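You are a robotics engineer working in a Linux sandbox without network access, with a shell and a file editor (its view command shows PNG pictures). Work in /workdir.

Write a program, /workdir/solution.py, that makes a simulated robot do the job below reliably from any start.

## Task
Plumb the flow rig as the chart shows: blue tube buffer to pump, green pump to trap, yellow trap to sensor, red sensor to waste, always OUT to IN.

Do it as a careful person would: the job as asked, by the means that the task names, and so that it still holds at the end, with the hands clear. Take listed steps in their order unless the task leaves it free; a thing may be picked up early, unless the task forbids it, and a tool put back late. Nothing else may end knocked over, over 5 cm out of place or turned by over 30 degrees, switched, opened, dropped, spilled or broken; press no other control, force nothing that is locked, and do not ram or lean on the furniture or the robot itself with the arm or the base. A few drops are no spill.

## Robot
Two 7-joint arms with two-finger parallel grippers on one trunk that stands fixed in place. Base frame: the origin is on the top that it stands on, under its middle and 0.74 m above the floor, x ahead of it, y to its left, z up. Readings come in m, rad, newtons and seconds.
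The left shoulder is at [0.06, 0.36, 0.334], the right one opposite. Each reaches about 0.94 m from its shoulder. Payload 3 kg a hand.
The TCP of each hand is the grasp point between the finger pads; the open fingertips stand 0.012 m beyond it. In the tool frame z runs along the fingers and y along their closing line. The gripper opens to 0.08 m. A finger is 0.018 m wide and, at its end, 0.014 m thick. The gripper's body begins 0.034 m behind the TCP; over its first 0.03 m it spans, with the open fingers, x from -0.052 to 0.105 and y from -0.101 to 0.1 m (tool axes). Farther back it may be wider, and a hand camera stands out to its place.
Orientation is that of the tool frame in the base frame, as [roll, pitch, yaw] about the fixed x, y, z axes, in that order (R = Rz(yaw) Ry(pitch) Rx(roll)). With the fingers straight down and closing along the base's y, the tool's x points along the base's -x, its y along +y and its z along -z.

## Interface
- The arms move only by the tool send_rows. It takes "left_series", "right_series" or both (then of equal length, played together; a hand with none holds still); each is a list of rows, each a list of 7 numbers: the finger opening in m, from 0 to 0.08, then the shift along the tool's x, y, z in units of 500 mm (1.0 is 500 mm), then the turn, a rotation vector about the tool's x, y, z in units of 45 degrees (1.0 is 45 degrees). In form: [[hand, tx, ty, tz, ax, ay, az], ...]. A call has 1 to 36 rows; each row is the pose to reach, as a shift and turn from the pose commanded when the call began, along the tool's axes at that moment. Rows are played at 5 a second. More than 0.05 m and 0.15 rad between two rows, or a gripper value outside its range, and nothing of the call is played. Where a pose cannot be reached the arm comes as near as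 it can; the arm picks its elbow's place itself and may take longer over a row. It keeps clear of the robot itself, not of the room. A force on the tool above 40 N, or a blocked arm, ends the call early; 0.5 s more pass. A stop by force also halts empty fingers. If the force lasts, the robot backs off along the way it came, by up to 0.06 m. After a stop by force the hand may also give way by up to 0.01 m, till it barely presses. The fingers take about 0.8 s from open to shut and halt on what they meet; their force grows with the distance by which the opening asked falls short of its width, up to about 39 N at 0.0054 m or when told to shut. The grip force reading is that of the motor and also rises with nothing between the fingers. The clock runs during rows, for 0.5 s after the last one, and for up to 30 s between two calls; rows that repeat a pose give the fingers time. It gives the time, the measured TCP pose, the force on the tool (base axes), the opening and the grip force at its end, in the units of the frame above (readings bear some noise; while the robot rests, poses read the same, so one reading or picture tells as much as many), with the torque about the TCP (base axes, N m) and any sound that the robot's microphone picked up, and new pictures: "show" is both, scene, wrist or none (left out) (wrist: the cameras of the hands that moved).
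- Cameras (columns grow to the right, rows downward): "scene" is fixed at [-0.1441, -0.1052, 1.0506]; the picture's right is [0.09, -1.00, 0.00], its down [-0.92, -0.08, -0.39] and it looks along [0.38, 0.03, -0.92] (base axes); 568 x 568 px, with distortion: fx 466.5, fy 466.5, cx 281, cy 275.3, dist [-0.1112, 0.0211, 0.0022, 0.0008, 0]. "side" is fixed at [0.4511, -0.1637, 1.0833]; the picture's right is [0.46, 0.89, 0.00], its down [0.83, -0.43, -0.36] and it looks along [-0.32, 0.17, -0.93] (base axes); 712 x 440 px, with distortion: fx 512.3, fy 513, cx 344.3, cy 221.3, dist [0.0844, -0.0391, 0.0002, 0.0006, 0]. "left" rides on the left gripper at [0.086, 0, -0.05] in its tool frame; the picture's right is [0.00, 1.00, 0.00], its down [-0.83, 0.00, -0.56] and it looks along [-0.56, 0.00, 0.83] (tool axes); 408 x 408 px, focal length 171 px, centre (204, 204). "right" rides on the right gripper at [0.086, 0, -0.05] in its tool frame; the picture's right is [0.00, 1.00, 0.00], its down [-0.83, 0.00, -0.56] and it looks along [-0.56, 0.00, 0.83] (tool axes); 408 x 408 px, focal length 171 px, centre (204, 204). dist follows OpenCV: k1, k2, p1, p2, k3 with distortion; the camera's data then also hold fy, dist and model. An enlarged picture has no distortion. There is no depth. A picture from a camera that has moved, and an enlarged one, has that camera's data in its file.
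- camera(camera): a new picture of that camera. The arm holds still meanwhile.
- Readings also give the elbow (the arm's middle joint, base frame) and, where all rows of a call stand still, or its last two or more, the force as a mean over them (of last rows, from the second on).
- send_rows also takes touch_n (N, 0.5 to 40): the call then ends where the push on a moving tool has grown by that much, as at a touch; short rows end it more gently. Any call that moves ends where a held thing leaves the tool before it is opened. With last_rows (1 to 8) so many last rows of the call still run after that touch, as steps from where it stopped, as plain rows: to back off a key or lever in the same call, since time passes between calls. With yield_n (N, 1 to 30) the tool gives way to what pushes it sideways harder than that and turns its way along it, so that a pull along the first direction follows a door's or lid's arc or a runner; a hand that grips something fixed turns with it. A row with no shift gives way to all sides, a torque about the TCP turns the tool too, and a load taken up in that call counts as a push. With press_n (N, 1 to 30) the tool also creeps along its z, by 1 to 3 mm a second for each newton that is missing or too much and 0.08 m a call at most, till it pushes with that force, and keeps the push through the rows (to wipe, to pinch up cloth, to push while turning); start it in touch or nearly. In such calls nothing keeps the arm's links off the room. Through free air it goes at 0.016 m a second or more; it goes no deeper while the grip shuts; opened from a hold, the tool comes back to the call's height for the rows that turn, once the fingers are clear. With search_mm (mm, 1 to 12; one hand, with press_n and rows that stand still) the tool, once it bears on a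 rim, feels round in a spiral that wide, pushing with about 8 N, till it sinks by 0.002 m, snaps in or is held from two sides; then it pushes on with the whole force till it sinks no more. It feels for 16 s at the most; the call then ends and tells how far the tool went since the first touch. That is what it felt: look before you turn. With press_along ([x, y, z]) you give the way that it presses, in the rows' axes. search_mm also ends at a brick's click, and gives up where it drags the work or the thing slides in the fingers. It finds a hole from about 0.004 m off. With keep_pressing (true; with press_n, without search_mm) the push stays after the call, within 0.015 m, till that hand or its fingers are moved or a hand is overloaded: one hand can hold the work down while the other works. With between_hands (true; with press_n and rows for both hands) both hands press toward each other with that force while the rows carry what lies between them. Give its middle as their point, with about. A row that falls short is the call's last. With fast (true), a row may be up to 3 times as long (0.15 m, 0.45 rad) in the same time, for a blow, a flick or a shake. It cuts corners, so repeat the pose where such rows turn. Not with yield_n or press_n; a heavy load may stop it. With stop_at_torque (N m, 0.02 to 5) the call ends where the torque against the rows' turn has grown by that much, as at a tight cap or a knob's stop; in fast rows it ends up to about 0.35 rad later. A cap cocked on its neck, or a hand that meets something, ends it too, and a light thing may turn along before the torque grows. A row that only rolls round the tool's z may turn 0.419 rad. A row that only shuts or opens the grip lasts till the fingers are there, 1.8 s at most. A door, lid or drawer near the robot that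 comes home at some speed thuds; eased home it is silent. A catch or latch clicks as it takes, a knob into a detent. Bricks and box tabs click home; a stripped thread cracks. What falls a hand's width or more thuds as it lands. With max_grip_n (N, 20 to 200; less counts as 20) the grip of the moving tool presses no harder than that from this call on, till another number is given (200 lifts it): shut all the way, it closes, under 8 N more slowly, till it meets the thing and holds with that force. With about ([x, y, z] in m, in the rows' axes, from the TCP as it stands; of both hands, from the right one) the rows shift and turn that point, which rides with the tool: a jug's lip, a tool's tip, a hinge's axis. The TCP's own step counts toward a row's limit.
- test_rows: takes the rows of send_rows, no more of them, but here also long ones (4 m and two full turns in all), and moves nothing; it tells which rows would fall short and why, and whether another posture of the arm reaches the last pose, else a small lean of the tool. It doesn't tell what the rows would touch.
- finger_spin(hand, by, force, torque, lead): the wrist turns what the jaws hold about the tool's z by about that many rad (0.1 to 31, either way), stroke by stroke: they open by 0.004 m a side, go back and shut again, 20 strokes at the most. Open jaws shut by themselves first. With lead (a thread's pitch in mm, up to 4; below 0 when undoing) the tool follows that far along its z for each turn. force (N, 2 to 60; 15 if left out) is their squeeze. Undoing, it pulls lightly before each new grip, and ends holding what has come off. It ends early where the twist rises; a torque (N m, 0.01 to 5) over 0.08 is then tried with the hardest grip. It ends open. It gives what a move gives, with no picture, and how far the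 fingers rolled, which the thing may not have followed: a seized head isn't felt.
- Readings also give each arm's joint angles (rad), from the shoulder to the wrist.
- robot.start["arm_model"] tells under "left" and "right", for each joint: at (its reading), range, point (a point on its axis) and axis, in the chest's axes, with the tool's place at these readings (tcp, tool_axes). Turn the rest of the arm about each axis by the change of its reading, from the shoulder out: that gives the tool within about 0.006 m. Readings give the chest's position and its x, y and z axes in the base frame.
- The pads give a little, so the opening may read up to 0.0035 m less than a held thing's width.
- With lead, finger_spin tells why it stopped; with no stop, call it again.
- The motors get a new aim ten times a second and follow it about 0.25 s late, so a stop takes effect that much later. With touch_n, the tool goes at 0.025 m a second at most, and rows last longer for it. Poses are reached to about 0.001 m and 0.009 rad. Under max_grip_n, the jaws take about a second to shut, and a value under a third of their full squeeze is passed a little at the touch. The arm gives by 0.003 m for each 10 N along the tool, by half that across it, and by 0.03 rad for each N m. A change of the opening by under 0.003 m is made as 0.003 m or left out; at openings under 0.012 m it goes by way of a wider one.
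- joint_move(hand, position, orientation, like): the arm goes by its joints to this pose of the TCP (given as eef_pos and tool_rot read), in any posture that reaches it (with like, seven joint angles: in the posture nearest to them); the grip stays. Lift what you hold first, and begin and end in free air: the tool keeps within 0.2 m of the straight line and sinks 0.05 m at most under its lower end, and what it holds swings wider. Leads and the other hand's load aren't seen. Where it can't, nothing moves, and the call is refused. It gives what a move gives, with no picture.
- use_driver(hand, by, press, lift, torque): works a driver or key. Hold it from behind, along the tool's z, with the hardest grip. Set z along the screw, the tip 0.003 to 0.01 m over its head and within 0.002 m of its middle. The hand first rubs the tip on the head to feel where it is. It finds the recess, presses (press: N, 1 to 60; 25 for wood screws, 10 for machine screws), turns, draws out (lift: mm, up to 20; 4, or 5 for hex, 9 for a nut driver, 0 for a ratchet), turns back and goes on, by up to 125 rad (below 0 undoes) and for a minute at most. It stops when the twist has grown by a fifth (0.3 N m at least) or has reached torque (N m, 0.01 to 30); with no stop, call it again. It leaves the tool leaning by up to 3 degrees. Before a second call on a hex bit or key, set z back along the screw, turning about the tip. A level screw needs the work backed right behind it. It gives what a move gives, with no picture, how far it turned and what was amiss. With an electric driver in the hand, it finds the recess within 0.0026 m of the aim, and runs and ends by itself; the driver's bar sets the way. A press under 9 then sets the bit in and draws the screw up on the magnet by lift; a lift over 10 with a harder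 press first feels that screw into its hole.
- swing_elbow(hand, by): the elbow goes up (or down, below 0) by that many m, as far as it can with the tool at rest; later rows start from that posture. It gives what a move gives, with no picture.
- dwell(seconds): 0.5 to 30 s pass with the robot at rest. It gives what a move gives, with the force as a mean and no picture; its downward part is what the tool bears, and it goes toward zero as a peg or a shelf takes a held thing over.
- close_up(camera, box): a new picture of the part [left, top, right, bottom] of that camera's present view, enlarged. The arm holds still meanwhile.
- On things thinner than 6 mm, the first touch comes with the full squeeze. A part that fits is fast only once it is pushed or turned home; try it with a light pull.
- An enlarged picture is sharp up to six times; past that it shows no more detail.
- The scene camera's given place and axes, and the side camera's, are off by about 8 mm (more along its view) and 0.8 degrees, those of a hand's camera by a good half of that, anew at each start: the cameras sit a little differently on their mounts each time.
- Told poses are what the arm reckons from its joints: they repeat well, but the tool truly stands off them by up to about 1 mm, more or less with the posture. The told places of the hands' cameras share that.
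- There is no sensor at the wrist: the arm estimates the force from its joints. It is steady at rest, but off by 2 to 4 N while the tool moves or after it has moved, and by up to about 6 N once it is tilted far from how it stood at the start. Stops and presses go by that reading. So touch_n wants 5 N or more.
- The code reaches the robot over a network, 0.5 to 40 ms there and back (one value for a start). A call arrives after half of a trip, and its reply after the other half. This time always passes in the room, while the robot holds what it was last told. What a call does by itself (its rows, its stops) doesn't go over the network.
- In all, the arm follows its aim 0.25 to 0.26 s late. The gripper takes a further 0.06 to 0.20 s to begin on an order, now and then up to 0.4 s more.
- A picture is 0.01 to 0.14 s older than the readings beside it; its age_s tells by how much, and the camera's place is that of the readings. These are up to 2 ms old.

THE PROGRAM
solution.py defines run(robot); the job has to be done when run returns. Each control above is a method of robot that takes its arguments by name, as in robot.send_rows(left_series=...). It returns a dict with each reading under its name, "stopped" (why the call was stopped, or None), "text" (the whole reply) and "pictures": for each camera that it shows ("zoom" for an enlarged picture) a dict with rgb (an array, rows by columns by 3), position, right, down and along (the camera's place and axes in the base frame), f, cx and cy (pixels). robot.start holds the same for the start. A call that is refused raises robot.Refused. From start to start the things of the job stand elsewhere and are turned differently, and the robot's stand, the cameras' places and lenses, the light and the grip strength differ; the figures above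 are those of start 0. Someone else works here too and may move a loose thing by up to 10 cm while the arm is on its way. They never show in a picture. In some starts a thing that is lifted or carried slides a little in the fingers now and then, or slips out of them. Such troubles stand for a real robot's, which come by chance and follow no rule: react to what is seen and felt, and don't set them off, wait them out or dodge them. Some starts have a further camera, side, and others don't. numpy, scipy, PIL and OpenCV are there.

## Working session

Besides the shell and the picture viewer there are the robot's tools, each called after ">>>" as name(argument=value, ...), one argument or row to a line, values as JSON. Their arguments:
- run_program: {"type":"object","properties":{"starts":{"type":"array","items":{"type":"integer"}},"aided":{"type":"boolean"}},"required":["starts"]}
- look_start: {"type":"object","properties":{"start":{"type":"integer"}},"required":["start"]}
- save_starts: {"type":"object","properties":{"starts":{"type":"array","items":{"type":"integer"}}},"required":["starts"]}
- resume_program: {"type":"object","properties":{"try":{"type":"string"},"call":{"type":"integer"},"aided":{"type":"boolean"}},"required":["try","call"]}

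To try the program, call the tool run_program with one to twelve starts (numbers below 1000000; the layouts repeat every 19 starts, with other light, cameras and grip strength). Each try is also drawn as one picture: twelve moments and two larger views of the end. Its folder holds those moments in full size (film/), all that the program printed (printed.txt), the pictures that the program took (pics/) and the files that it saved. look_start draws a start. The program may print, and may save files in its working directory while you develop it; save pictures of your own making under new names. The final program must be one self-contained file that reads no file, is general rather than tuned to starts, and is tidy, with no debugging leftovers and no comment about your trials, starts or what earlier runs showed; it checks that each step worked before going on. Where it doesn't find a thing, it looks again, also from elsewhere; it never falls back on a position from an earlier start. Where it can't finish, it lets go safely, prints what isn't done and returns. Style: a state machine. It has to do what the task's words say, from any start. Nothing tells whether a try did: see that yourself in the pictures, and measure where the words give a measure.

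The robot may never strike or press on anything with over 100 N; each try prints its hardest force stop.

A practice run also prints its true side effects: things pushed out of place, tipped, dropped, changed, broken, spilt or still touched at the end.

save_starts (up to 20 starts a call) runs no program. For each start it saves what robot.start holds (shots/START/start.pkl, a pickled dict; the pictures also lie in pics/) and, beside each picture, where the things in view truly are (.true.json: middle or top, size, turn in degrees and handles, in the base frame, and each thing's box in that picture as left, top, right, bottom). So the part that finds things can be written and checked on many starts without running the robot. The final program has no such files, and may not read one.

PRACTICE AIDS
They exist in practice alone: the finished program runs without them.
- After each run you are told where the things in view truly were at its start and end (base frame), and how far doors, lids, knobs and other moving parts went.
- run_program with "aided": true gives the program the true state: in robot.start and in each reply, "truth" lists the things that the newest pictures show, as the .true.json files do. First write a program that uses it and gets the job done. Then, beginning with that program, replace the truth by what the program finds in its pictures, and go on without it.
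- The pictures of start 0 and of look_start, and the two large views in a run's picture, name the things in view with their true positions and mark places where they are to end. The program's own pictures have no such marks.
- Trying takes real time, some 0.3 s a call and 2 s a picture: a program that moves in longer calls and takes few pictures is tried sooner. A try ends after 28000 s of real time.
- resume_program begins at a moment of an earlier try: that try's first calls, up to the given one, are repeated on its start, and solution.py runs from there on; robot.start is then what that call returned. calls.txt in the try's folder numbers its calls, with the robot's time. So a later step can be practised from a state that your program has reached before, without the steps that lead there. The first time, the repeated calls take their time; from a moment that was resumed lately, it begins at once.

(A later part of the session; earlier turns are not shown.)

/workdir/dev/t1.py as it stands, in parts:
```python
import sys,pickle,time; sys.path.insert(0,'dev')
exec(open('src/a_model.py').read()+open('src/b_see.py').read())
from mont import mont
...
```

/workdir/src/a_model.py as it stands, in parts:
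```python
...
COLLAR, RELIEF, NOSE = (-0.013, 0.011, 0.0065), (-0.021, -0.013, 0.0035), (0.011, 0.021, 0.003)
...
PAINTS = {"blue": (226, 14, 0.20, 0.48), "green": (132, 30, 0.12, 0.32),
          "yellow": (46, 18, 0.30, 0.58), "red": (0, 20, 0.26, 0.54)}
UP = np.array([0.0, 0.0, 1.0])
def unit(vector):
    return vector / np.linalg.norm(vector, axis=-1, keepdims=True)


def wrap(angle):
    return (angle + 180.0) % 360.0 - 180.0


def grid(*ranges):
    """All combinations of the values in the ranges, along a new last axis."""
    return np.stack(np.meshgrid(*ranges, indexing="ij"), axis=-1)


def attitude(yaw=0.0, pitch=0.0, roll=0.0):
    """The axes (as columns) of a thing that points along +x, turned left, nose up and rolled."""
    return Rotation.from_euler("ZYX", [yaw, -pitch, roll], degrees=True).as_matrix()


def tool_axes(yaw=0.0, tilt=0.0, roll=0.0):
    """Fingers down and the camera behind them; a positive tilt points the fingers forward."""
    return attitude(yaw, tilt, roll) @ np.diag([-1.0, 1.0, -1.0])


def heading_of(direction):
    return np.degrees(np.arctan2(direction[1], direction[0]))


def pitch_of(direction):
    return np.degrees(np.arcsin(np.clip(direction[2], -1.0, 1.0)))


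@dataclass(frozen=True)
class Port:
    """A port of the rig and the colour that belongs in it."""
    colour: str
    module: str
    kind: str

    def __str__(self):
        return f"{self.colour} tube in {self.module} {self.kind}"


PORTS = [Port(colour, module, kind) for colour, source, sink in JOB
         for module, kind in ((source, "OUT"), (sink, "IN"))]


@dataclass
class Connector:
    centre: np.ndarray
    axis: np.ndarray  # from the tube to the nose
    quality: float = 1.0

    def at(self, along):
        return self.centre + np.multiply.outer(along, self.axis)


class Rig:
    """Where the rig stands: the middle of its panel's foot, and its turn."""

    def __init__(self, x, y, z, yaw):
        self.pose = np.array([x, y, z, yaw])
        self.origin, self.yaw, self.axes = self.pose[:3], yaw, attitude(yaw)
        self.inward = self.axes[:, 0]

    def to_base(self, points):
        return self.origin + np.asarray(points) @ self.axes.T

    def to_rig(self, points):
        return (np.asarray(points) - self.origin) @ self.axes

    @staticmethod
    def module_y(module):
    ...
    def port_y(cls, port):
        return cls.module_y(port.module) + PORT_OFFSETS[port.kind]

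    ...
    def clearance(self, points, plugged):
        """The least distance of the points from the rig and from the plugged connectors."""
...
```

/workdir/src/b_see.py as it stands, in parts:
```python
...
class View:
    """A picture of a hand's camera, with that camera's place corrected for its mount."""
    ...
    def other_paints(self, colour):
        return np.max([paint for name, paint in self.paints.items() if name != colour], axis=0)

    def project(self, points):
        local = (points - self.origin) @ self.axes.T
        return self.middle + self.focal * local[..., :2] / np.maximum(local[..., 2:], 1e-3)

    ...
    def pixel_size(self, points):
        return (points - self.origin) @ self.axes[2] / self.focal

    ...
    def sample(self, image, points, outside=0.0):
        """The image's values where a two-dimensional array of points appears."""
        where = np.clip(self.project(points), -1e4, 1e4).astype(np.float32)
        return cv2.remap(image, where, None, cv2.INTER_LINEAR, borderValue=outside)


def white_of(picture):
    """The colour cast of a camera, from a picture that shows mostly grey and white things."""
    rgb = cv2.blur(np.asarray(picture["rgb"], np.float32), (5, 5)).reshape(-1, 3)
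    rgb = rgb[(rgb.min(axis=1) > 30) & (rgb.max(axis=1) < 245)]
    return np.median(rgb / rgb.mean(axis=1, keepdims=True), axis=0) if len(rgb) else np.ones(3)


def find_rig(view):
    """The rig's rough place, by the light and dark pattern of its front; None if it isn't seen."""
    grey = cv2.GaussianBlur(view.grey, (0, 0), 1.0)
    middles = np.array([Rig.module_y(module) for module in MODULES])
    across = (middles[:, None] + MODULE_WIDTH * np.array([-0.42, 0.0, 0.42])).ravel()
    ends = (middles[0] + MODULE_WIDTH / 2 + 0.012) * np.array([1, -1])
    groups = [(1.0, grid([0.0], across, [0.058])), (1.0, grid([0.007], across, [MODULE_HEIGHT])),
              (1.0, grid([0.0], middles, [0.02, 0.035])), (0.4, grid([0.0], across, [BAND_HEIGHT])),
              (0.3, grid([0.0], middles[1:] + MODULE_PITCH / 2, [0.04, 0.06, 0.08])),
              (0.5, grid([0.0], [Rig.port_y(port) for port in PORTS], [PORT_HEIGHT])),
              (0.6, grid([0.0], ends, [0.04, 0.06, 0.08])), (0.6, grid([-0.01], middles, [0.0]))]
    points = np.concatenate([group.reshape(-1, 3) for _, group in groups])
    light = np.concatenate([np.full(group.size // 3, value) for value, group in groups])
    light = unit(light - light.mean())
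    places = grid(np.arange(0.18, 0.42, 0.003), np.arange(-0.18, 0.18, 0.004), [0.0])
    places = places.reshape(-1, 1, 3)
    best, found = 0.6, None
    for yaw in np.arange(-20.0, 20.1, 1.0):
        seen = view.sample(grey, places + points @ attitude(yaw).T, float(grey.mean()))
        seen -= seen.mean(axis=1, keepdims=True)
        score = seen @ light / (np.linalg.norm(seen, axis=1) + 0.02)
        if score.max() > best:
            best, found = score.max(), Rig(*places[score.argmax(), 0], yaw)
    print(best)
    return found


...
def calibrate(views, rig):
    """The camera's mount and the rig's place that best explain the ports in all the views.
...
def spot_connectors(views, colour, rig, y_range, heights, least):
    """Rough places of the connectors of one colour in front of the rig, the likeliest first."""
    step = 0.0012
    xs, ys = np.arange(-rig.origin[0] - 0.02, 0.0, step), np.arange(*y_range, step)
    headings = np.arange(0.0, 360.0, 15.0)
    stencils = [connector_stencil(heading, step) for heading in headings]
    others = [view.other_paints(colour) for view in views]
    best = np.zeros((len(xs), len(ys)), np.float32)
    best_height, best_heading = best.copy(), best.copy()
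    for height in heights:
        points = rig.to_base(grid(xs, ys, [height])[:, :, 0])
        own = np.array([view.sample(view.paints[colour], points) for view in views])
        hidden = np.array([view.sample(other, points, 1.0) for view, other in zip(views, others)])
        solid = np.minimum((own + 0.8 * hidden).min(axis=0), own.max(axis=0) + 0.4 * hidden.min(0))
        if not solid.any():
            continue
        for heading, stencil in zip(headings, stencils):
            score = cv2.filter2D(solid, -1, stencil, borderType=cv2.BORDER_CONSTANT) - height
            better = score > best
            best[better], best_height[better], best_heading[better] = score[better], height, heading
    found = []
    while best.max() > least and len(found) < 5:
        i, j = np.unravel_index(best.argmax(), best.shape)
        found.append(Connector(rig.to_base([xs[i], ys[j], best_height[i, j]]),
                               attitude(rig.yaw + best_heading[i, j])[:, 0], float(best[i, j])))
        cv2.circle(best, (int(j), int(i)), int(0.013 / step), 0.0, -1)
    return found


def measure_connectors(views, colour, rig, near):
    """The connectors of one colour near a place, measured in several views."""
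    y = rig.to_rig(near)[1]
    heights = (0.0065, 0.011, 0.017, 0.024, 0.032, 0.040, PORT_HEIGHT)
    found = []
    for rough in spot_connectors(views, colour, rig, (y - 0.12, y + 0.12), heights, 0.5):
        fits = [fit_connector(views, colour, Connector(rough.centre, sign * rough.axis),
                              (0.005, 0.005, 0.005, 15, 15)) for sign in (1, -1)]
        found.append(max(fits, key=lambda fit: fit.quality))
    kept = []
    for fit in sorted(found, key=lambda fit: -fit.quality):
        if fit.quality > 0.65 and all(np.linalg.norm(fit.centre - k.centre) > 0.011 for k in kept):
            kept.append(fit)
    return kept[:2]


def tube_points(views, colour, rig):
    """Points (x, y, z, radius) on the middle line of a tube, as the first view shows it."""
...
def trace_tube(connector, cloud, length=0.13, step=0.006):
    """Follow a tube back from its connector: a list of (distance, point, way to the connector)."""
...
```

View /workdir/v/a.png

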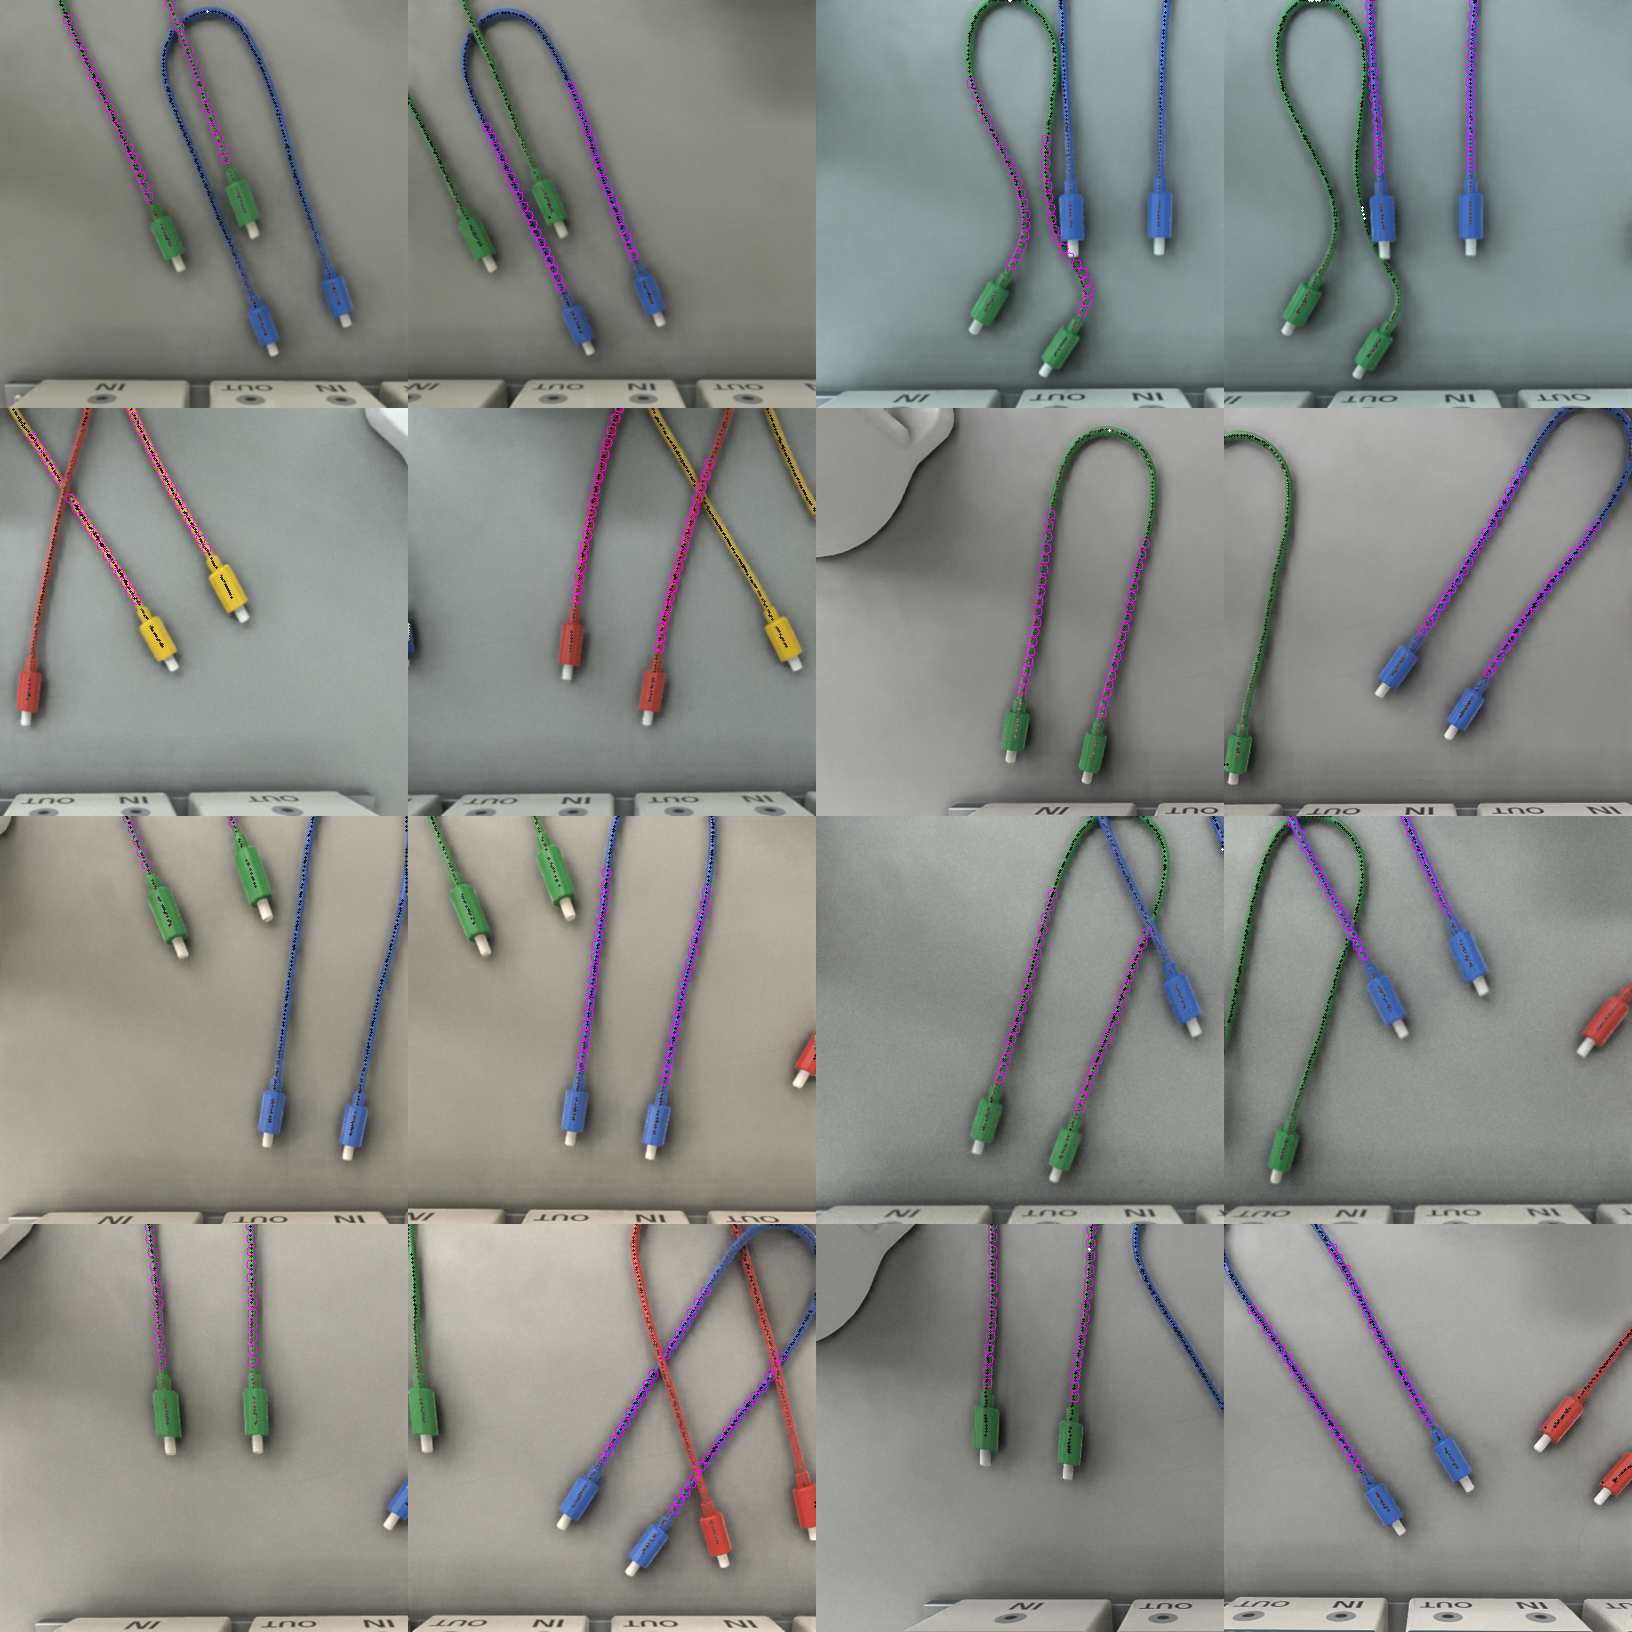

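```bash
cd /workdir; python3 - <<'E'
import pickle
for s in (3,6,10,15,11,2,9):
    L=pickle.load(open(f'runs/012_start{s}/log.pkl','rb'))
    print(s,[round(p['age_s'],2) for p in L[:11]],L[1]['f'])
E
grep -h -i "heard\|snap\|went" runs/0{07,09,10,11}*/printed.txt | cut -c1-420 | head -14; grep -h "stop [^N]" runs/*/printed.txt | sed 's/.*stop //' | sort | uniq -c | cut -c1-200 | head; grep -h "fall short" runs/*/printed.txt | cut -c1-300 | head -5
```

```text
3 [0.04, 0.03, 0.03, 0.05, 0.04, 0.03, 0.05, 0.04, 0.03, 0.05, 0.03] 249.5
6 [0.04, 0.03, 0.03, 0.02, 0.03, 0.02, 0.04, 0.04, 0.04, 0.04, 0.03] 249.5
10 [0.02, 0.03, 0.03, 0.04, 0.03, 0.04, 0.03, 0.04, 0.02, 0.03, 0.04] 249.5
15 [0.1, 0.12, 0.11, 0.12, 0.11, 0.12, 0.1, 0.12, 0.09, 0.11, 0.12] 249.5
11 [0.04, 0.02, 0.04, 0.02, 0.03, 0.03, 0.01, 0.04, 0.02, 0.01, 0.05] 249.5
2 [0.05, 0.05, 0.02, 0.05, 0.03, 0.04, 0.05, 0.04, 0.03, 0.04, 0.03] 249.5
9 [0.12, 0.11, 0.1, 0.1, 0.11, 0.12, 0.09, 0.12, 0.11, 0.11, 0.09] 249.5
    ["right joints allow a turn about the tool's z of: [0.698, -5.411]", 'heard: snap']
['time_s: 25.3', 'right_eef_pos: [0.2648, 0.2233, 0.0554]', 'right_tool_rot: [-3.136, 0.37, -3.131]', 'right_contact_force: [-1.6, 1.1, -0.7]', 'right_mean force: [-11.32, -0.79, 0.29]', 'right_ft_torque: [-0.11, -0.26, 0.0]', 'right_width: 0.0117', 'right_grasp_force: 38.7', 'right_joint angles: [-1.281, -0.731, 2.566, 2.007, 0.016, 0.433, 1.398]', 'right_elbow: [0.0281, -0.0961, 0.523]', "right joints allow a turn 
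    ['heard: pop']
['time_s: 37.7', 'right_eef_pos: [0.265, 0.2234, 0.055]', 'right_tool_rot: [-3.136, 0.372, -3.136]', 'right_contact_force: [-0.6, 0.7, 0.5]', 'right_mean force: [-11.75, 0.67, 0.43]', 'right_ft_torque: [-0.24, -0.08, -0.02]', 'right_width: 0.0116', 'right_grasp_force: 39.1', 'right_joint angles: [-1.26, -0.742, 2.546, 2.005, 0.049, 0.436, 1.381]', 'right_elbow: [0.0238, -0.0948, 0.5209]', "right joints allow a turn a
    ['heard: pop']
['time_s: 50.7', 'right_eef_pos: [0.2653, 0.2234, 0.0554]', 'right_tool_rot: [-3.142, 0.375, 3.14]', 'right_contact_force: [-2.0, 1.5, -0.6]', 'right_mean force: [-10.49, 0.5, 0.26]', 'right_ft_torque: [-0.23, -0.27, 0.0]', 'right_width: 0.0117', 'right_grasp_force: 39.3', 'right_joint angles: [-1.239, -0.75, 2.527, 2.009, 0.08, 0.429, 1.365]', 'right_elbow: [0.0191, -0.0941, 0.5188]', "right joints allow a turn abou
    ['heard: pop']
      1 stopped in row 1 (left hand): the arm was blocked (forearm on something outside); the commanded pose is now the measured one
      1 stopped in row 10 (left hand): the arm was blocked (forearm on something outside); the commanded pose is now the measured one
      1 stopped in row 11 (left hand): the force on the tool passed its limit at 44 N (the readings are from after the stop) (hand on the other arm); the commanded pose is now the measured one
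      1 stopped in row 11 (left hand): the force on the tool passed its limit at 52 N (the readings are from after the stop) (hand on the other arm); the commanded pose is now the measured one
      1 stopped in row 11 (left hand): the force on the tool passed its limit at 55 N (the readings are from after the stop) (hand on the other arm); the commanded pose is now the measured one
      1 stopped in row 11 (right hand): the force on the tool passed its limit at 40 N (the readings are from after the stop); the commanded pose is now the measured one
      1 stopped in row 11 (right hand): the force on the tool passed its limit at 45 N (the readings are from after the stop) (hand on the other arm); the commanded pose is now the measured one
      1 stopped in row 6 (left hand): the arm was blocked (forearm on something outside); the commanded pose is now the measured one
      5 stopped in row 8 (left hand): the arm was blocked (forearm on something outside); the commanded pose is now the measured one
{'stopped': None, 'text': "left hand would fall short: row 1 (row 1: the arm would meet the robot's body; short by 0.084 m and 0.244 rad; no clear posture reaches the last pose from here)", 'left hand would fall short': "row 1 (row 1: the arm would meet the robot's body; short by 0.084 m and 0.244 r
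{'stopped': None, 'text': "left hand would fall short: row 1 (row 1: the arm would meet the robot's body; short by 0.049 m and 0.0 rad; no clear posture reaches the last pose from here; it does with the tool turned by [0.0, 0.524, 0.0] rad about the base axes)", 'left hand would fall short': "row 1 
```

```bash
cd /workdir; python3 - <<'E'
s=open('src/a_model.py').read()
a=s.index('@dataclass\nclass Connector'); b=s.index('class Rig')
s=s[:a]+'''@dataclass
class Pose:
    position: np.ndarray
    axes: np.ndarray

    def __matmul__(self, other):
        return Pose(self.place(other.position), self.axes @ other.axes)

    def place(self, points):
        return self.position + np.asarray(points) @ self.axes.T

    def inverse(self):
        return Pose(-self.position @ self.axes, self.axes.T)

    def shifted(self, shift):
        return Pose(self.position + shift, self.axes)

    def drawn_back(self, distance):
        return self.shifted(-distance * self.axes[:, 2])

    def at_height(self, z):
        return self.shifted((z - self.position[2]) * UP)

    def towards(self, goal, step, turn=0.12):
        """Poses on the straight way to the goal, at most step (m) and turn (rad) apart."""
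        shift = goal.position - self.position
        twist = Rotation.from_matrix(self.axes.T @ goal.axes).as_rotvec()
        count = int(max(np.linalg.norm(shift) / step, np.linalg.norm(twist) / turn)) + 1
        return [Pose(self.position + part * shift,
                     self.axes @ Rotation.from_rotvec(part * twist).as_matrix())
                for part in np.arange(1, count + 1) / count]


@dataclass
class Connector:
    centre: np.ndarray
    axis: np.ndarray  # from the tube to the nose
    quality: float = 1.0

    def at(self, along):
        return self.centre + np.multiply.outer(along, self.axis)


'''+s[b:]
open('src/a_model.py','w').write(s)
s=open('src/b_see.py').read()
s=s.replace("    print(best)\n","")
s=s.replace('''        cv2.circle(best, (int(j), int(i)), int(0.013 / step), 0.0, -1)
''','''        way = attitude(best_heading[i, j])[1::-1, 0] / step
        ends = [tuple(int(value) for value in [j, i] + along * way) for along in (-0.02, 0.006)]
        cv2.line(best, *ends, 0.0, int(0.018 / step))
''')
s=s.replace('''        fits = [fit_connector(views, colour, Connector(rough.centre, sign * rough.axis),
                              (0.005, 0.005, 0.005, 15, 15)) for sign in (1, -1)]
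        found.append(max(fits, key=lambda fit: fit.quality))
''','''        fits = [fit_connector(views, colour, Connector(rough.centre, sign * rough.axis),
                              (0.005, 0.005, 0.005, 15, 15)) for sign in (1, -1)]
        fit = max(fits, key=lambda fit: fit.quality)
        if fit.centre[2] < COLLAR[2] + 0.0015:
            fit.centre[2], fit.axis = COLLAR[2], unit(fit.axis * [1, 1, 0])
        found.append(fit)
''')
open('src/b_see.py','w').write(s)
E
cat > src/c_plan.py <<'E'
# ---------------------------------------------------------------------------------------------
# Planning grips
# ---------------------------------------------------------------------------------------------

PLUG_TILT = 26.0  # lean of the hand that keeps its body off the bottles and its camera off the table
PLUG_SPOT = -0.005  # where along a connector it is held for plugging
HOVER = 0.05
PAD_HALF, PAD_TIP, PAD_THICKNESS = 0.009, 0.012, 0.014

# Points on the underside of the hand's body, its sensor box, its camera and the wrist (tool axes).
_ACROSS = np.linspace(-0.1, 0.1, 21)
_ROUND = np.array([attitude(yaw)[:, 0] for yaw in range(0, 360, 30)])
HAND_BODY = np.concatenate([points.reshape(-1, 3) for points in (
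    grid([-0.019, 0.0, 0.019], _ACROSS, [-0.034]), grid([-0.03, 0.03], _ACROSS[::2], [-0.07]),
    grid([-0.052], [-0.016, 0.0, 0.016], [-0.049, -0.086]),
    grid([0.0975], [-0.02, 0.0, 0.02], [-0.055]), grid([0.074, 0.109], [-0.02, 0.02], [-0.07]),
    0.045 * _ROUND - 0.107 * UP, 0.055 * _ROUND - 0.16 * UP, 0.075 * _ROUND - 0.21 * UP)])


def hand_points(pose, opening):
    sides = np.array([-1.0, 1.0])
    tips = grid(PAD_HALF * sides, np.outer(sides, opening / 2 + [0, PAD_THICKNESS]).ravel(),
                [PAD_TIP, -0.005])
    roots = grid(0.011 * sides, sides * (opening / 2 + 0.026), [-0.03])
    return pose.place(np.concatenate([tips.reshape(-1, 3), roots.reshape(-1, 3), HAND_BODY]))


def lowest_height(axes):
    """The height of the tool's point at which the fingertips just clear the table."""
    return PAD_TIP * abs(axes[2, 2]) + PAD_HALF * abs(axes[2, 0]) + 0.0008


def interference(pose, opening, cloud):
    """How badly a hand that comes down along its fingers meets the tubes in the cloud."""
    if not len(cloud):
        return 0.0
    x, y, z = pose.inverse().place(cloud[:, :3]).T

    def depth(half_x, middle_x, half_y, bottom):
        inside = np.minimum.reduce([half_x - np.abs(x - middle_x), half_y - np.abs(y), bottom - z])
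        return 1000 * float((inside + cloud[:, 3]).max())

    fingers = depth(PAD_HALF + 0.001, 0.0, opening / 2 + PAD_THICKNESS + 0.001, PAD_TIP)
    body = max(depth(0.02, 0.0, 0.1, -0.034), depth(0.02, 0.092, 0.02, -0.055))
    return 1.5 * np.clip(fingers, 0.0, 4.0) + 0.03 * np.clip(body, 0.0, 30.0)


@dataclass
class Grip:
    """A way to take hold of a connector, or of its tube at the distance -spot behind it."""
    connector: Connector
    spot: float
    pose: Pose
    opening: float
    held: Pose  # of the connector in the tool's frame, once the jaws have turned it into line
    cost: float = 0.0

    @property
    def on_collar(self):
        return self.spot > RELIEF[0]

    @property
    def facing(self):
        """Whether the nose points away from the camera, as it must for plugging."""
        return self.held.axes[0, 0] < 0

    @property
    def fit_to_plug(self):
        lean = pitch_of(self.held.axes[:, 0] * [1, 1, 1])
        return self.facing and -0.011 < self.spot < 0.002 and abs(lean - PLUG_TILT) < 5.0


def make_grip(connector, spot, point, way, yaw, tilt, height):
    """The grip at a point where connector or tube runs along way, the hand turned by yaw."""
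    axes = tool_axes(yaw, tilt)
    pose = Pose(np.r_[point[:2], max(height, lowest_height(axes))], axes)
    skew = wrap(yaw - heading_of(way))
    heading = yaw if abs(skew) < 90 else yaw + 180
    lying = Pose(point, attitude(heading, pitch_of(way) if spot > RELIEF[0] else 0.0))
    skew = np.radians(wrap(heading - heading_of(way)))
    width = 2 * COLLAR[2] if spot > RELIEF[0] - PAD_HALF else 2 * RELIEF[2]
    opening = width / np.cos(skew) + 2 * PAD_HALF * abs(np.tan(skew)) + 0.008
    held = pose.inverse() @ lying.shifted(-spot * lying.axes[:, 0])
    return Grip(connector, spot, pose, opening, held, 1.4 * abs(skew))


def possible_grips(connector, own_cloud, other_cloud, rig, plugged):
    """Every grip on this connector or its tube that keeps the hand off the rig, with its cost."""
    trace = trace_tube(connector, own_cloud)
    spots = [(spot, connector.at(spot), connector.axis) for spot in (PLUG_SPOT, 0.001, -0.01, -0.016)]
    spots += [(-distance, point, way) for distance, point, way in trace[1::2]]
    line = np.array(list(connector.at(np.arange(RELIEF[0], NOSE[1], 0.003)))
                    + [point for _, point, _ in trace])
    apart = np.linalg.norm((own_cloud[:, None, :3] - line) * [1, 1, 0.3], axis=2).min(axis=1)
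    cloud = np.concatenate([own_cloud[apart > 0.006], other_cloud])
    grips = []
    for (spot, point, way), flip, skew in itertools.product(spots, (0, 180), range(-30, 31, 10)):
        on_collar = spot > RELIEF[0]
        manners = [(tilt, point[2] + 0.007) for tilt in (0.0, 14.0, -15.0, -28.0)]
        if on_collar:
            level_tilt = PLUG_TILT + np.clip(pitch_of(way), -8.0, 3.0)
            manners += [(level_tilt, point[2] + 0.009), (0.0, point[2] + 0.0103)]
        for tilt, height in manners:
            grip = make_grip(connector, spot, point, way, heading_of(way) + flip + skew, tilt, height)
            room = min(rig.clearance(hand_points(pose, grip.opening), plugged)
                       for pose in (grip.pose, grip.pose.drawn_back(HOVER)))
            if room < 0.003:
                continue
            grip.cost += interference(grip.pose, grip.opening, cloud) + 100 * max(0.007 - room, 0)
            grip.cost += 40 * abs(spot - PLUG_SPOT) if on_collar else 2.0 - 15 * spot
            grip.cost += 0.0 if grip.fit_to_plug else 1.0 + 0.01 * abs(tilt)
            grip.cost += 1.5 * (not grip.facing) + 1.0 * (tilt == 0 and height > point[2] + 0.01)
            grips.append(grip)
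    return grips


E
cat > src/d_move.py <<'E'
# ---------------------------------------------------------------------------------------------
# Moving
# ---------------------------------------------------------------------------------------------

CAMERA_PLACE = np.array([0.086, 0.0, -0.05])
CAMERA_AXES = np.array([[0.0, 1.0, 0.0], [-0.827, 0.0, -0.563], [-0.563, 0.0, 0.827]])
CAMERA_FOCAL, CAMERA_SIZE = 171.0, 408
PARK_JOINTS = [0.0, -0.3, 0.0, 2.3, 0.0, 1.2, 0.0]
WORK_JOINTS = [1.2, -0.3, 0.0, 2.55, 0.0, 0.95, 1.1]
TRAVEL_HEIGHT = 0.10


class Setback(Exception):
    """A step didn't work; the message says how."""


class Arm:
    """One arm with its hand and camera. side is +1 for the left arm and -1 for the right."""

    def __init__(self, robot, readings, name, side):
        self.robot, self.readings, self.name, self.side = robot, readings, name, side
        self.opening = min(readings[name + "_width"], 0.08)
        self.mount, self.white, self.rig = np.zeros(6), None, None
        self.park_pose = Pose(np.array([0.42, 0.40 * side, 0.42]), tool_axes())
        self.ready_pose = Pose(np.array([0.25, -0.02 * side, 0.29]), tool_axes())
        self.sounds = []

    @property
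    def pose(self):
        return Pose(np.array(self.readings[self.name + "_eef_pos"]),
                    Rotation.from_euler("xyz", self.readings[self.name + "_tool_rot"]).as_matrix())

    @property
    def width(self):
        return self.readings[self.name + "_width"]

    @property
    def twisted(self):
        """Whether the upper arm has crept round so far that the elbow might swing outward."""
        return abs(self.readings[self.name + "_joint angles"][2]) > 0.45

    def note(self, reply):
        self.readings.update(reply)
        self.sounds.append(str(reply.get("heard", "")))
        return reply

    def series(self, poses):
        back, rows = self.pose.inverse(), []
        for pose in poses:
            local = back @ pose
            turn = Rotation.from_matrix(local.axes).as_rotvec() / (np.pi / 4)
            rows.append([float(value) for value in (self.opening, *local.position / 0.5, *turn)])
        return {self.name + "_series": rows}

    def send(self, poses, **options):
        return self.note(self.robot.send_rows(**self.series(poses), **options))

    def move(self, *goals, step=0.04):
        """Go through free air from goal to goal and come to rest at the last."""
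        poses = [self.pose]
        for goal in goals:
            poses += poses[-1].towards(goal, step)
        poses = poses[1:] + poses[-1:] * 2
        for first in range(0, len(poses), 36):
            stopped = self.send(poses[first:first + 36])["stopped"]
            if stopped:
                raise Setback(stopped)

    def miss(self, goal):
        """How far the fingertips and the hand are from where they should be."""
        probes = np.array([[0.0, 0.0, 0.0], [0.0, 0.1, -0.03], [0.1, 0.0, -0.05]])
        return np.linalg.norm(self.pose.place(probes) - goal.place(probes), axis=1).max()

    def feel_to(self, goal, force=7.0):
        """Go slowly to the goal, ending at a touch. Returns how far short of it the hand is."""
        self.send(self.pose.towards(goal, 0.005) + [goal], touch_n=force)
        return np.linalg.norm(self.pose.position - goal.position)

    def set_opening(self, opening):
        self.opening = opening
        self.send([self.pose] * 2)

    def can_reach(self, *poses):
        return "fall short" not in self.robot.test_rows(**self.series(poses))["text"]

    def swing_to(self, pose, joints):
        """Go by the joints to a pose high above the rig, into the posture nearest the given one."""
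        turn = Rotation.from_matrix(pose.axes).as_euler("xyz")
        reply = self.note(self.robot.joint_move(hand=self.name, position=pose.position.tolist(),
                                                orientation=turn.tolist(), like=joints))
        if reply["stopped"] or self.miss(pose) > 0.02:
            raise Setback(reply["stopped"] or f"the {self.name} arm fell short")

    def look(self, points=None):
        """A picture from this hand's camera, enlarged about the points if any are given."""
        if points is None:
            picture = self.robot.camera(camera=self.name)["pictures"][self.name]
        else:
            local = (self.pose.inverse().place(points) - CAMERA_PLACE - self.mount[:3]) @ CAMERA_AXES.T
            pixels = CAMERA_SIZE / 2 + CAMERA_FOCAL * local[:, :2] / np.maximum(local[:, 2:], 0.02)
            pixels = np.clip(pixels, 0, CAMERA_SIZE)
            half = max(np.ptp(pixels, axis=0).max(), CAMERA_SIZE / 6) / 2
            middle = np.clip((pixels.min(axis=0) + pixels.max(axis=0)) / 2, half, CAMERA_SIZE - half)
            box = [int(value) for value in (*(middle - half), *(middle + half))]
            picture = self.robot.close_up(camera=self.name, box=box)["pictures"]["zoom"]
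        if self.white is None:
            self.white = white_of(picture)
        return View(picture, self.pose.axes, self.mount, self.white)


def around(point, reach, height=0.0):
    """The corners of a box about a point."""
    return point + grid([-reach, reach], [-reach, reach], [-height, height]).reshape(-1, 3)


E
cat > src/e_job.py <<'E'
# ---------------------------------------------------------------------------------------------
# The state machine
# ---------------------------------------------------------------------------------------------

MOST_LOOKS = 14  # for one port
MOST_INSPECTIONS = 5


@dataclass
class Effort:
    """What has been tried for the port in hand."""
    port: Port
    looks: int = 0
    presses: int = 0
    rechecked: bool = False
    stuck: set = field(default_factory=set)  # arms that found no good grip as things lie
    bad_grips: list = field(default_factory=list)
    bad_spots: list = field(default_factory=list)


class Plumber:
    """Each state is a method that returns the next state; None ends the job."""

    def __init__(self, robot):
        self.robot = robot
        readings = dict(robot.start)
        self.arms = [Arm(robot, readings, "left", 1), Arm(robot, readings, "right", -1)]
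        self.arm = None  # the arm at work; the other one is parked
        self.plugged, self.given_up = set(), set()
        self.effort = self.grip = self.overview = self.target = None
        self.connectors, self.clouds = [], {}
        self.setbacks = self.inspections = 0
        self.verified = False

    def run(self):
        state = self.clear_the_way
        while state is not None:
            try:
                state = state()
            except (Setback, self.robot.Refused) as setback:
                print(f"{state.__name__}: {setback}")
                self.setbacks += 1
                state = self.recover if self.setbacks < 25 else self.finish
                if self.setbacks > 28:
                    state = None
        missing = [str(port) for port in PORTS if port not in self.plugged]
        print("Not done: " + "; ".join(missing) if missing else "All four tubes are plugged in.")

    # --- helpers ------------------------------------------------------------------------------

    @property
    def rig(self):
        return self.arm.rig

    def other_arm(self):
        return self.arms[self.arm is self.arms[0]]

    def room(self, pose):
        if self.rig is None:
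            return np.inf
        return self.rig.clearance(hand_points(pose, self.arm.opening), self.plugged)

    def travel(self, goal, step=0.04):
        """Go to the goal by a way high enough to pass over the tubes and to clear the rig."""
        here = self.arm.pose
        for height in np.arange(TRAVEL_HEIGHT, 0.3, 0.02):
            start, end = (pose.at_height(max(pose.position[2], height)) for pose in (here, goal))
            if all(self.room(pose) > 0.008 for pose in start.towards(end, 0.015, 0.06)):
                break
        way = [pose for pose, given in ((start, here), (end, goal))
               if pose.position[2] > given.position[2] + 0.002]
        self.arm.move(*way, goal, step=step)

    def come_up(self):
        """Bring the working hand up to its ready pose, in a posture with the elbow on top."""
        if self.arm.miss(self.arm.ready_pose) > 0.01:
            self.travel(self.arm.ready_pose)
        if self.arm.twisted:
            self.arm.swing_to(self.arm.ready_pose, WORK_JOINTS)

    def put_arm_away(self):
        if self.arm is not None:
            self.come_up()
            self.arm.swing_to(self.arm.park_pose, PARK_JOINTS)
            self.arm = None

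    def take_arm(self, arm):
        if arm is not self.arm:
            self.put_arm_away()
            self.arm = arm
            arm.swing_to(arm.ready_pose, WORK_JOINTS)

    def let_go(self):
        """Open the fingers a little and draw the hand back along them."""
        self.arm.set_opening(float(np.clip(self.arm.width + 0.011, 0.018, 0.08)))
        self.grip = None
        self.arm.move(self.arm.pose.drawn_back(0.04), step=0.015)

    def can_plug(self, arm):
        """An arm can plug the ports in the middle and those on the side away from it."""
        return arm.side * arm.rig.mouth(self.effort.port)[1] < 0.045

    def holding(self):
        return self.arm.width > (0.009 if self.grip.on_collar else 0.0015)

    def is_plugged_one(self, connector):
        return any(np.linalg.norm(connector.centre - self.rig.seat(port).centre) < 0.008
                   for port in self.plugged)

    # --- getting ready ------------------------------------------------------------------------

    def clear_the_way(self):
        """Park both hands high and to the sides."""
        for arm in sorted(self.arms, key=lambda arm: -arm.side * arm.pose.position[1]):
            x, y, z = arm.pose.position
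            raised = Pose(np.array([min(x, 0.55), y, max(z, 0.42)]), tool_axes())
            arm.opening = 0.08
            arm.move(raised, arm.park_pose, step=0.03)
        return self.find_the_rig

    def find_the_rig(self):
        """With each hand: find the rig, then calibrate the camera on its ports."""
        for arm in self.arms:
            for y, tilt in ((0.0, 12.0), (-0.08, 5.0), (0.05, 20.0)):
                if arm.rig is None:
                    self.take_arm(arm)
                    self.come_up()
                    arm.move(Pose(np.array([0.23, y * arm.side, 0.24]), tool_axes(0.0, tilt)))
                    self.calibrate_arm(arm, find_rig(arm.look()))
            if arm.rig is None:
                print(f"The {arm.name} camera doesn't find the rig.")
                return self.finish
        return self.choose_port

    def calibrate_arm(self, arm, rough):
        if rough is None:
            return
        arm.rig, views, side = rough, [], arm.side
        for y, z, yaw, tilt, roll in ((0.03, 0.11, -30, 10, 0), (-0.04, 0.11, 25, 10, 0),
                                      (-0.14, 0.11, 0, 20, 0), (-0.10, 0.16, 0, -10, 15)):
            pose = Pose(rough.to_base([-0.065, y * side, z]),
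                        tool_axes(rough.yaw + yaw * side, tilt, roll * side))
            self.travel(pose)
            views.append(arm.look(arm.pose.place(CAMERA_PLACE + around(UP, 0.82) @ CAMERA_AXES)))
        arm.mount, arm.rig = calibrate(views, rough) or (np.zeros(6), None)

    # --- finding a connector ------------------------------------------------------------------

    def choose_port(self):
        popped = any("pop" in sound for arm in self.arms for sound in arm.sounds)
        waiting = [port for port in PORTS if port not in self.plugged | self.given_up]
        if (popped or not waiting and not self.verified) and self.inspections < MOST_INSPECTIONS:
            return self.inspect
        if not waiting:
            return self.finish
        self.effort = Effort(waiting[0])
        return self.seek

    def seek(self):
        """Look over the whole table for a loose end of the right colour, and choose an arm."""
        effort = self.effort
        effort.looks += 1
        if effort.looks > MOST_LOOKS:
            self.given_up.add(effort.port)
            return self.choose_port
        self.arm.opening = 0.08
        if self.arm.twisted:
            self.come_up()
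        y = (0.0, -0.1, 0.04)[effort.looks // 3 % 3] * self.arm.side
        self.travel(Pose(np.array([self.rig.origin[0] - 0.02, y, 0.24]), tool_axes(0.0, -20.0)))
        self.overview = view = self.arm.look(self.rig.to_base(
            grid([-0.26, 0.0], [-0.32, 0.32], [0.0]).reshape(-1, 3)))
        seats = [view.project(self.rig.seat(port).centre) for port in self.plugged]
        ends = [end for end in spot_connectors([view], effort.port.colour, self.rig, (-0.4, 0.4),
                                               (COLLAR[2],), 0.3)
                if all(np.linalg.norm(view.project(end.centre) - seat) * view.pixel_size(end.centre)
                       > 0.014 for seat in seats)]
        ends = [end for end in ends if end.quality > ends[0].quality - 0.2][:2]
        mouth = self.rig.mouth(effort.port)
        ends.sort(key=lambda end: np.linalg.norm(end.centre - mouth))
        if not ends:
            self.target = self.rig.to_base([-0.1, (0.0, 0.15, -0.15)[effort.looks % 3], 0.0])
        elif np.linalg.norm(ends[0].centre - ends[-1].centre) < 0.1:
            self.target = (ends[0].centre + ends[-1].centre) / 2
        else:
            self.target = ends[effort.looks // 3 % 2].centre
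        self.take_arm(min(self.arms, key=lambda arm: self.arm_cost(arm, ends)))
        return self.survey

    def arm_cost(self, arm, ends):
        """Arms work best on the side away from them; the one that can plug is preferred."""
        near_side = min([arm.side * end.centre[1] for end in ends] or [arm.side * self.target[1]])
        return (10.0 * (arm.name in self.effort.stuck) + 5.0 * (near_side > 0.1)
                + 2.0 * (not self.can_plug(arm)) + 0.5 * (arm is not self.arm) + 8.0 * max(near_side, 0))

    def survey(self):
        """Measure the connectors and the tubes about the target from three sides."""
        side, views = self.arm.side, []
        y = -side * np.clip(-side * self.target[1], 0.0, 0.15)
        x = self.rig.origin[0]
        for place, tilt in (([x - 0.02, y, 0.18], -20.0), ([x - 0.075, y + 0.08 * side, 0.16], -6.0),
                            ([x - 0.075, y - 0.08 * side, 0.16], -6.0)):
            self.travel(Pose(np.array(place), tool_axes(0.0, tilt)))
            views.append(self.arm.look(around(self.target - [0.02, 0.0, 0.0], 0.11)))
        found = {colour: measure_connectors(views, colour, self.rig, self.target) for colour in PAINTS}
        self.clouds = {colour: tube_points(views, colour, self.rig) for colour in PAINTS}
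        for colour, connectors in found.items():
            noses = [np.r_[point, NOSE[2]] for one in connectors for point in one.at([0.014, 0.018])]
            self.clouds[colour] = np.concatenate([self.clouds[colour], np.reshape(noses, (-1, 4))])
        self.connectors = [connector for connector in found[self.effort.port.colour]
                           if not self.is_plugged_one(connector)]
        return self.choose_grip if self.connectors else self.seek

    def choose_grip(self):
        """Take the cheapest grip that the arm reaches; if none is good, let the other arm try."""
        effort, colour = self.effort, self.effort.port.colour
        others = np.concatenate([cloud for name, cloud in self.clouds.items() if name != colour])
        mouth, grips = self.rig.mouth(effort.port), []
        for connector in self.connectors:
            for grip in possible_grips(connector, self.clouds[colour], others, self.rig, self.plugged):
                grip.cost += 2.0 * abs(connector.centre[1] - mouth[1])
                grip.cost += 1.0 * (grip.fit_to_plug and not self.can_plug(self.arm))
                grip.cost += sum(2.0 * np.exp(-np.linalg.norm(grip.pose.position - bad.position) / 0.01)
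                                 for bad in effort.bad_grips)
                grips.append(grip)
        limit = np.inf if self.other_arm().name in effort.stuck else 6.0
        unreached = []
        for grip in sorted(grips, key=lambda grip: grip.cost):
            if grip.cost > limit or len(unreached) > 80:
                break
            if any(np.abs(grip.pose.axes - pose.axes).max() < 0.05
                   and np.linalg.norm(grip.pose.position - pose.position) < 0.015 for pose in unreached):
                continue
            if self.arm.can_reach(grip.pose.drawn_back(HOVER), grip.pose):
                self.grip = grip
                return self.hover
            unreached.append(grip.pose)
        effort.stuck = {self.arm.name}
        return self.seek

    # --- taking it ----------------------------------------------------------------------------

    def hover(self):
        """Stand over the connector and check that it still lies there."""
        grip, effort = self.grip, self.effort
        above = grip.pose.drawn_back(HOVER)
        self.arm.opening = grip.opening
        self.travel(above)
        if self.arm.miss(above) > 0.008:
            effort.bad_grips.append(grip.pose)
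            raise Setback("the hand doesn't get over the connector")
        view = self.arm.look(around(grip.connector.centre, 0.03, 0.01))
        seen = fit_connector([view], effort.port.colour, grip.connector, (0.004, 0.004, 0.0003, 8, 1))
        moved = seen.quality < 0.6 or np.linalg.norm(seen.centre - grip.connector.centre) > 0.004
        if moved and not effort.rechecked:
            effort.rechecked, self.grip = True, None
            return self.seek
        effort.rechecked = False
        return self.take

    def take(self):
        """Feel down to the connector, shut the fingers and judge by their width what they hold."""
        grip, effort = self.grip, self.effort
        short = self.arm.feel_to(grip.pose)
        if short < 0.006:
            self.arm.set_opening(0.0)
        if short >= 0.006 or not self.holding():
            effort.bad_grips.append(grip.pose)
            self.let_go()
            return self.seek
        effort.stuck = set()
        grip.held = self.arm.pose.inverse() @ grip.pose @ grip.held
        grip.held.position[1] = 0.0
        clean = short < 0.0025 and self.arm.width < 0.0135
        if not clean:
            effort.bad_grips.append(grip.pose)
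        if self.in_port(grip.connector) and grip.fit_to_plug:
            return self.press
        self.arm.move(self.arm.pose.drawn_back(0.03), step=0.012)
        return self.carry if clean and grip.fit_to_plug and self.can_plug(self.arm) else self.lay_out

    def in_port(self, connector):
        depth, side, height = (connector.at(NOSE[1]) - self.rig.mouth(self.effort.port)) @ self.rig.axes
        return depth > 0.0 and np.hypot(side, height) < 0.005

    def free_space(self, pose):
        """How far the other tubes are from a place on the table, as the overview showed them."""
        view = self.overview
        points = pose.place(grid(np.arange(-0.04, 0.041, 0.002), np.arange(-0.04, 0.041, 0.002),
                                 [-0.004])[:, :, 0])
        taken = view.sample(view.other_paints(self.effort.port.colour), points) > 0.4
        distance = np.linalg.norm((points - pose.position) * [1.3, 1.0, 0.0], axis=2)
        return distance[taken].min() if taken.any() else 0.04

    def lay_out(self):
        """Lay the connector in a free place before the rig, pointing at it, for a better grip."""
        grip, arm, effort = self.grip, self.arm, self.effort
        plugger = arm if self.can_plug(arm) else self.other_arm()
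        regrip = plugger is arm and grip.on_collar and grip.facing
        options = []
        for depth, y, heading in itertools.product((0.055, 0.07, 0.1, 0.13), np.arange(-0.12, 0.121, 0.015),
                                                   range(-90, 91, 15)):
            lying = Pose(np.r_[self.rig.to_base([-depth, 0.0, 0.0])[0], y, COLLAR[2]],
                         attitude(self.rig.yaw + heading))
            if plugger.side * y > 0.035 or arm.side * y > 0.05:
                continue
            pose = lying @ grip.held.inverse()
            pose = pose.at_height(max(pose.position[2], lowest_height(pose.axes)))
            cost = abs(heading) / 20 + 40 * (depth - 0.055) + 4 * abs(y - grip.connector.centre[1])
            cost += sum(2.0 * np.exp(-np.linalg.norm(lying.position - bad) / 0.02)
                        for bad in effort.bad_spots)
            if self.room(pose) > 0.006 and hand_points(pose, 0.0)[-len(HAND_BODY):, 2].min() > 0.012:
                options.append((cost + 120 * max(0.033 - self.free_space(lying), 0), lying, pose))
        options.sort(key=lambda option: option[0])
        for _, lying, pose in options[:60]:
            if arm.can_reach(pose.shifted(0.03 * UP), pose):
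                break
        else:
            effort.bad_grips.append(grip.pose)
            effort.stuck = {arm.name}
            arm.feel_to(arm.pose.at_height(grip.pose.position[2]))
            self.let_go()
            return self.seek
        effort.bad_spots.append(lying.position)
        self.travel(pose.shifted(0.025 * UP), step=0.025)
        if not self.holding():
            raise Setback("the connector slipped out")
        down = arm.feel_to(pose) < 0.002
        again = make_grip(Connector(lying.position, lying.axes[:, 0]), PLUG_SPOT,
                          lying.place([PLUG_SPOT, 0.0, 0.0]), lying.axes[:, 0],
                          heading_of(lying.axes[:, 0]), PLUG_TILT, 0.0)
        if regrip and down and arm.width < 0.0135 and self.room(again.pose) > 0.004 and arm.can_reach(again.pose):
            self.grip = again
            return self.regrip
        self.let_go()
        return self.seek

    def regrip(self):
        """Lean the hand for plugging while its slightly opened fingers keep the connector in line."""
        arm, grip = self.arm, self.grip
        arm.set_opening(0.019)
        arm.move(arm.pose.at_height(grip.pose.position[2] + 0.001), grip.pose.shifted(0.001 * UP), step=0.005)
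        return self.take

    # --- plugging it --------------------------------------------------------------------------

    def plug_pose(self, gap, roll):
        """The hand's pose that holds the nose level, that gap before the port."""
        aimed = Pose(self.rig.mouth(self.effort.port) - (gap + NOSE[1]) * self.rig.inward,
                     attitude(self.rig.yaw, 0.0, roll))
        return aimed @ self.grip.held.inverse()

    def carry(self):
        """Bring the connector before its port and see how it sits in the fingers."""
        arm, grip = self.arm, self.grip
        for roll in (0, 8, -8, 15, -15, 22, -22):
            before, home = self.plug_pose(0.012, roll), self.plug_pose(-0.011, roll)
            if self.room(home) > 0.002 and arm.can_reach(before, home):
                break
        else:
            self.effort.stuck = {arm.name}
            return self.lay_out
        self.travel(before, step=0.025)
        if not self.holding():
            raise Setback("the connector slipped out")
        view = arm.look(around((arm.pose @ grip.held).position, 0.014, 0.014))
        arm.move(self.plug_pose(0.004, roll), step=0.005)
        return self.press

    def press(self):
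        """Press the connector in, feeling for the hole, until it snaps home."""
        arm, effort = self.arm, self.effort
        along = (arm.pose.axes.T @ self.rig.inward).tolist()
        arm.send([arm.pose] * 3, press_n=30, search_mm=5, press_along=along)
        if "snap" in arm.sounds[-1]:
            self.plugged.add(effort.port)
            self.verified = False
            self.let_go()
            return self.choose_port
        effort.presses += 1
        arm.move(arm.pose.shifted(-0.02 * self.rig.inward), step=0.005)
        if not self.holding():
            raise Setback("the connector slipped out")
        return self.carry if effort.presses % 2 else self.lay_out

    # --- checking and ending ------------------------------------------------------------------

    def inspect(self):
        """Look at every port; those whose collar doesn't meet the panel are to be done again."""
        self.inspections += 1
        for arm in self.arms:
            arm.sounds.clear()
        self.arm.opening, unseen = 0.08, set(self.plugged)
        for y in (0.17, 0.0, -0.17, 0.1, -0.1):
            ports = [port for port in unseen if abs(self.rig.port_y(port) - y) < 0.13]
            if not ports:
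                continue
            place = self.rig.to_base([-0.05, y, 0.15])
            place[1] = self.arm.side * min(self.arm.side * place[1], 0.09)
            self.travel(Pose(place, tool_axes(self.rig.yaw, -5.0)))
            seats = {port: self.rig.seat(port) for port in ports}
            view = self.arm.look(np.concatenate([around(seat.centre, 0.03) for seat in seats.values()]))
            for port, seat in seats.items():
                seen = fit_connector([view], port.colour, seat, (0.004, 0.001, 0.0001, 2, 1))
                if seen.quality > 0.6 and (seat.centre - seen.centre) @ self.rig.inward < 0.003:
                    unseen.discard(port)
        self.plugged -= unseen
        self.verified = True
        return self.choose_port

    def recover(self):
        """After a setback: put down what is held, get the hand clear and look afresh."""
        if self.arm is None or self.effort is None:
            return self.clear_the_way if self.arm is None and self.effort is None else self.finish
        if self.grip is not None and self.arm.opening == 0.0 and self.holding():
            self.arm.feel_to(self.arm.pose.at_height(0.017))
        self.let_go()
        return self.seek

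    def finish(self):
        if self.arm is not None and self.arm.opening == 0.0:
            self.arm.feel_to(self.arm.pose.at_height(0.017))
            self.let_go()
        self.put_arm_away()
        return None


def run(robot):
    Plumber(robot).run()
E
cat > dev/wrap.py <<'E'


# ======================= development logging (not part of the final program) =======================
import pickle as _pk, time as _tm, traceback as _tb
np.set_printoptions(precision=4, suppress=True, linewidth=200)
_LOG = {'views': [], 'events': []}
_F = open('dev.txt', 'w')
def _say(*a):
    print(*a, file=_F, flush=True)
_PL = [None]
class _Spy:
    def __init__(s, r): s._r = r; s.start = r.start; s.Refused = r.Refused; s.truth = None; s.n = 0
    def __getattr__(s, k):
        f = getattr(s._r, k)
        def g(**kw):
            r = f(**kw); s.n += 1
            if r.get('truth'): s.truth = r['truth']
            if k in ('camera', 'close_up'):
                s.pic = list(r['pictures'].values())[0]
            elif k == 'test_rows':
                if 'fall short' in r['text']: _say('      test no:', r['text'][28:130])
            else:
                h = kw.get('hand') or ('left' if 'left_series' in kw else 'right')
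                ex = [l for l in r['text'].split('\n') if not l.startswith(("left_", "right_", "chest", "time_s", "head")) and "joints allow" not in l]
                R = Rotation.from_euler('xyz', r[h + '_tool_rot']).as_matrix() @ np.diag([-1., 1, -1])
                e = Rotation.from_matrix(R).as_euler('ZYX', degrees=True) * [1, -1, 1]
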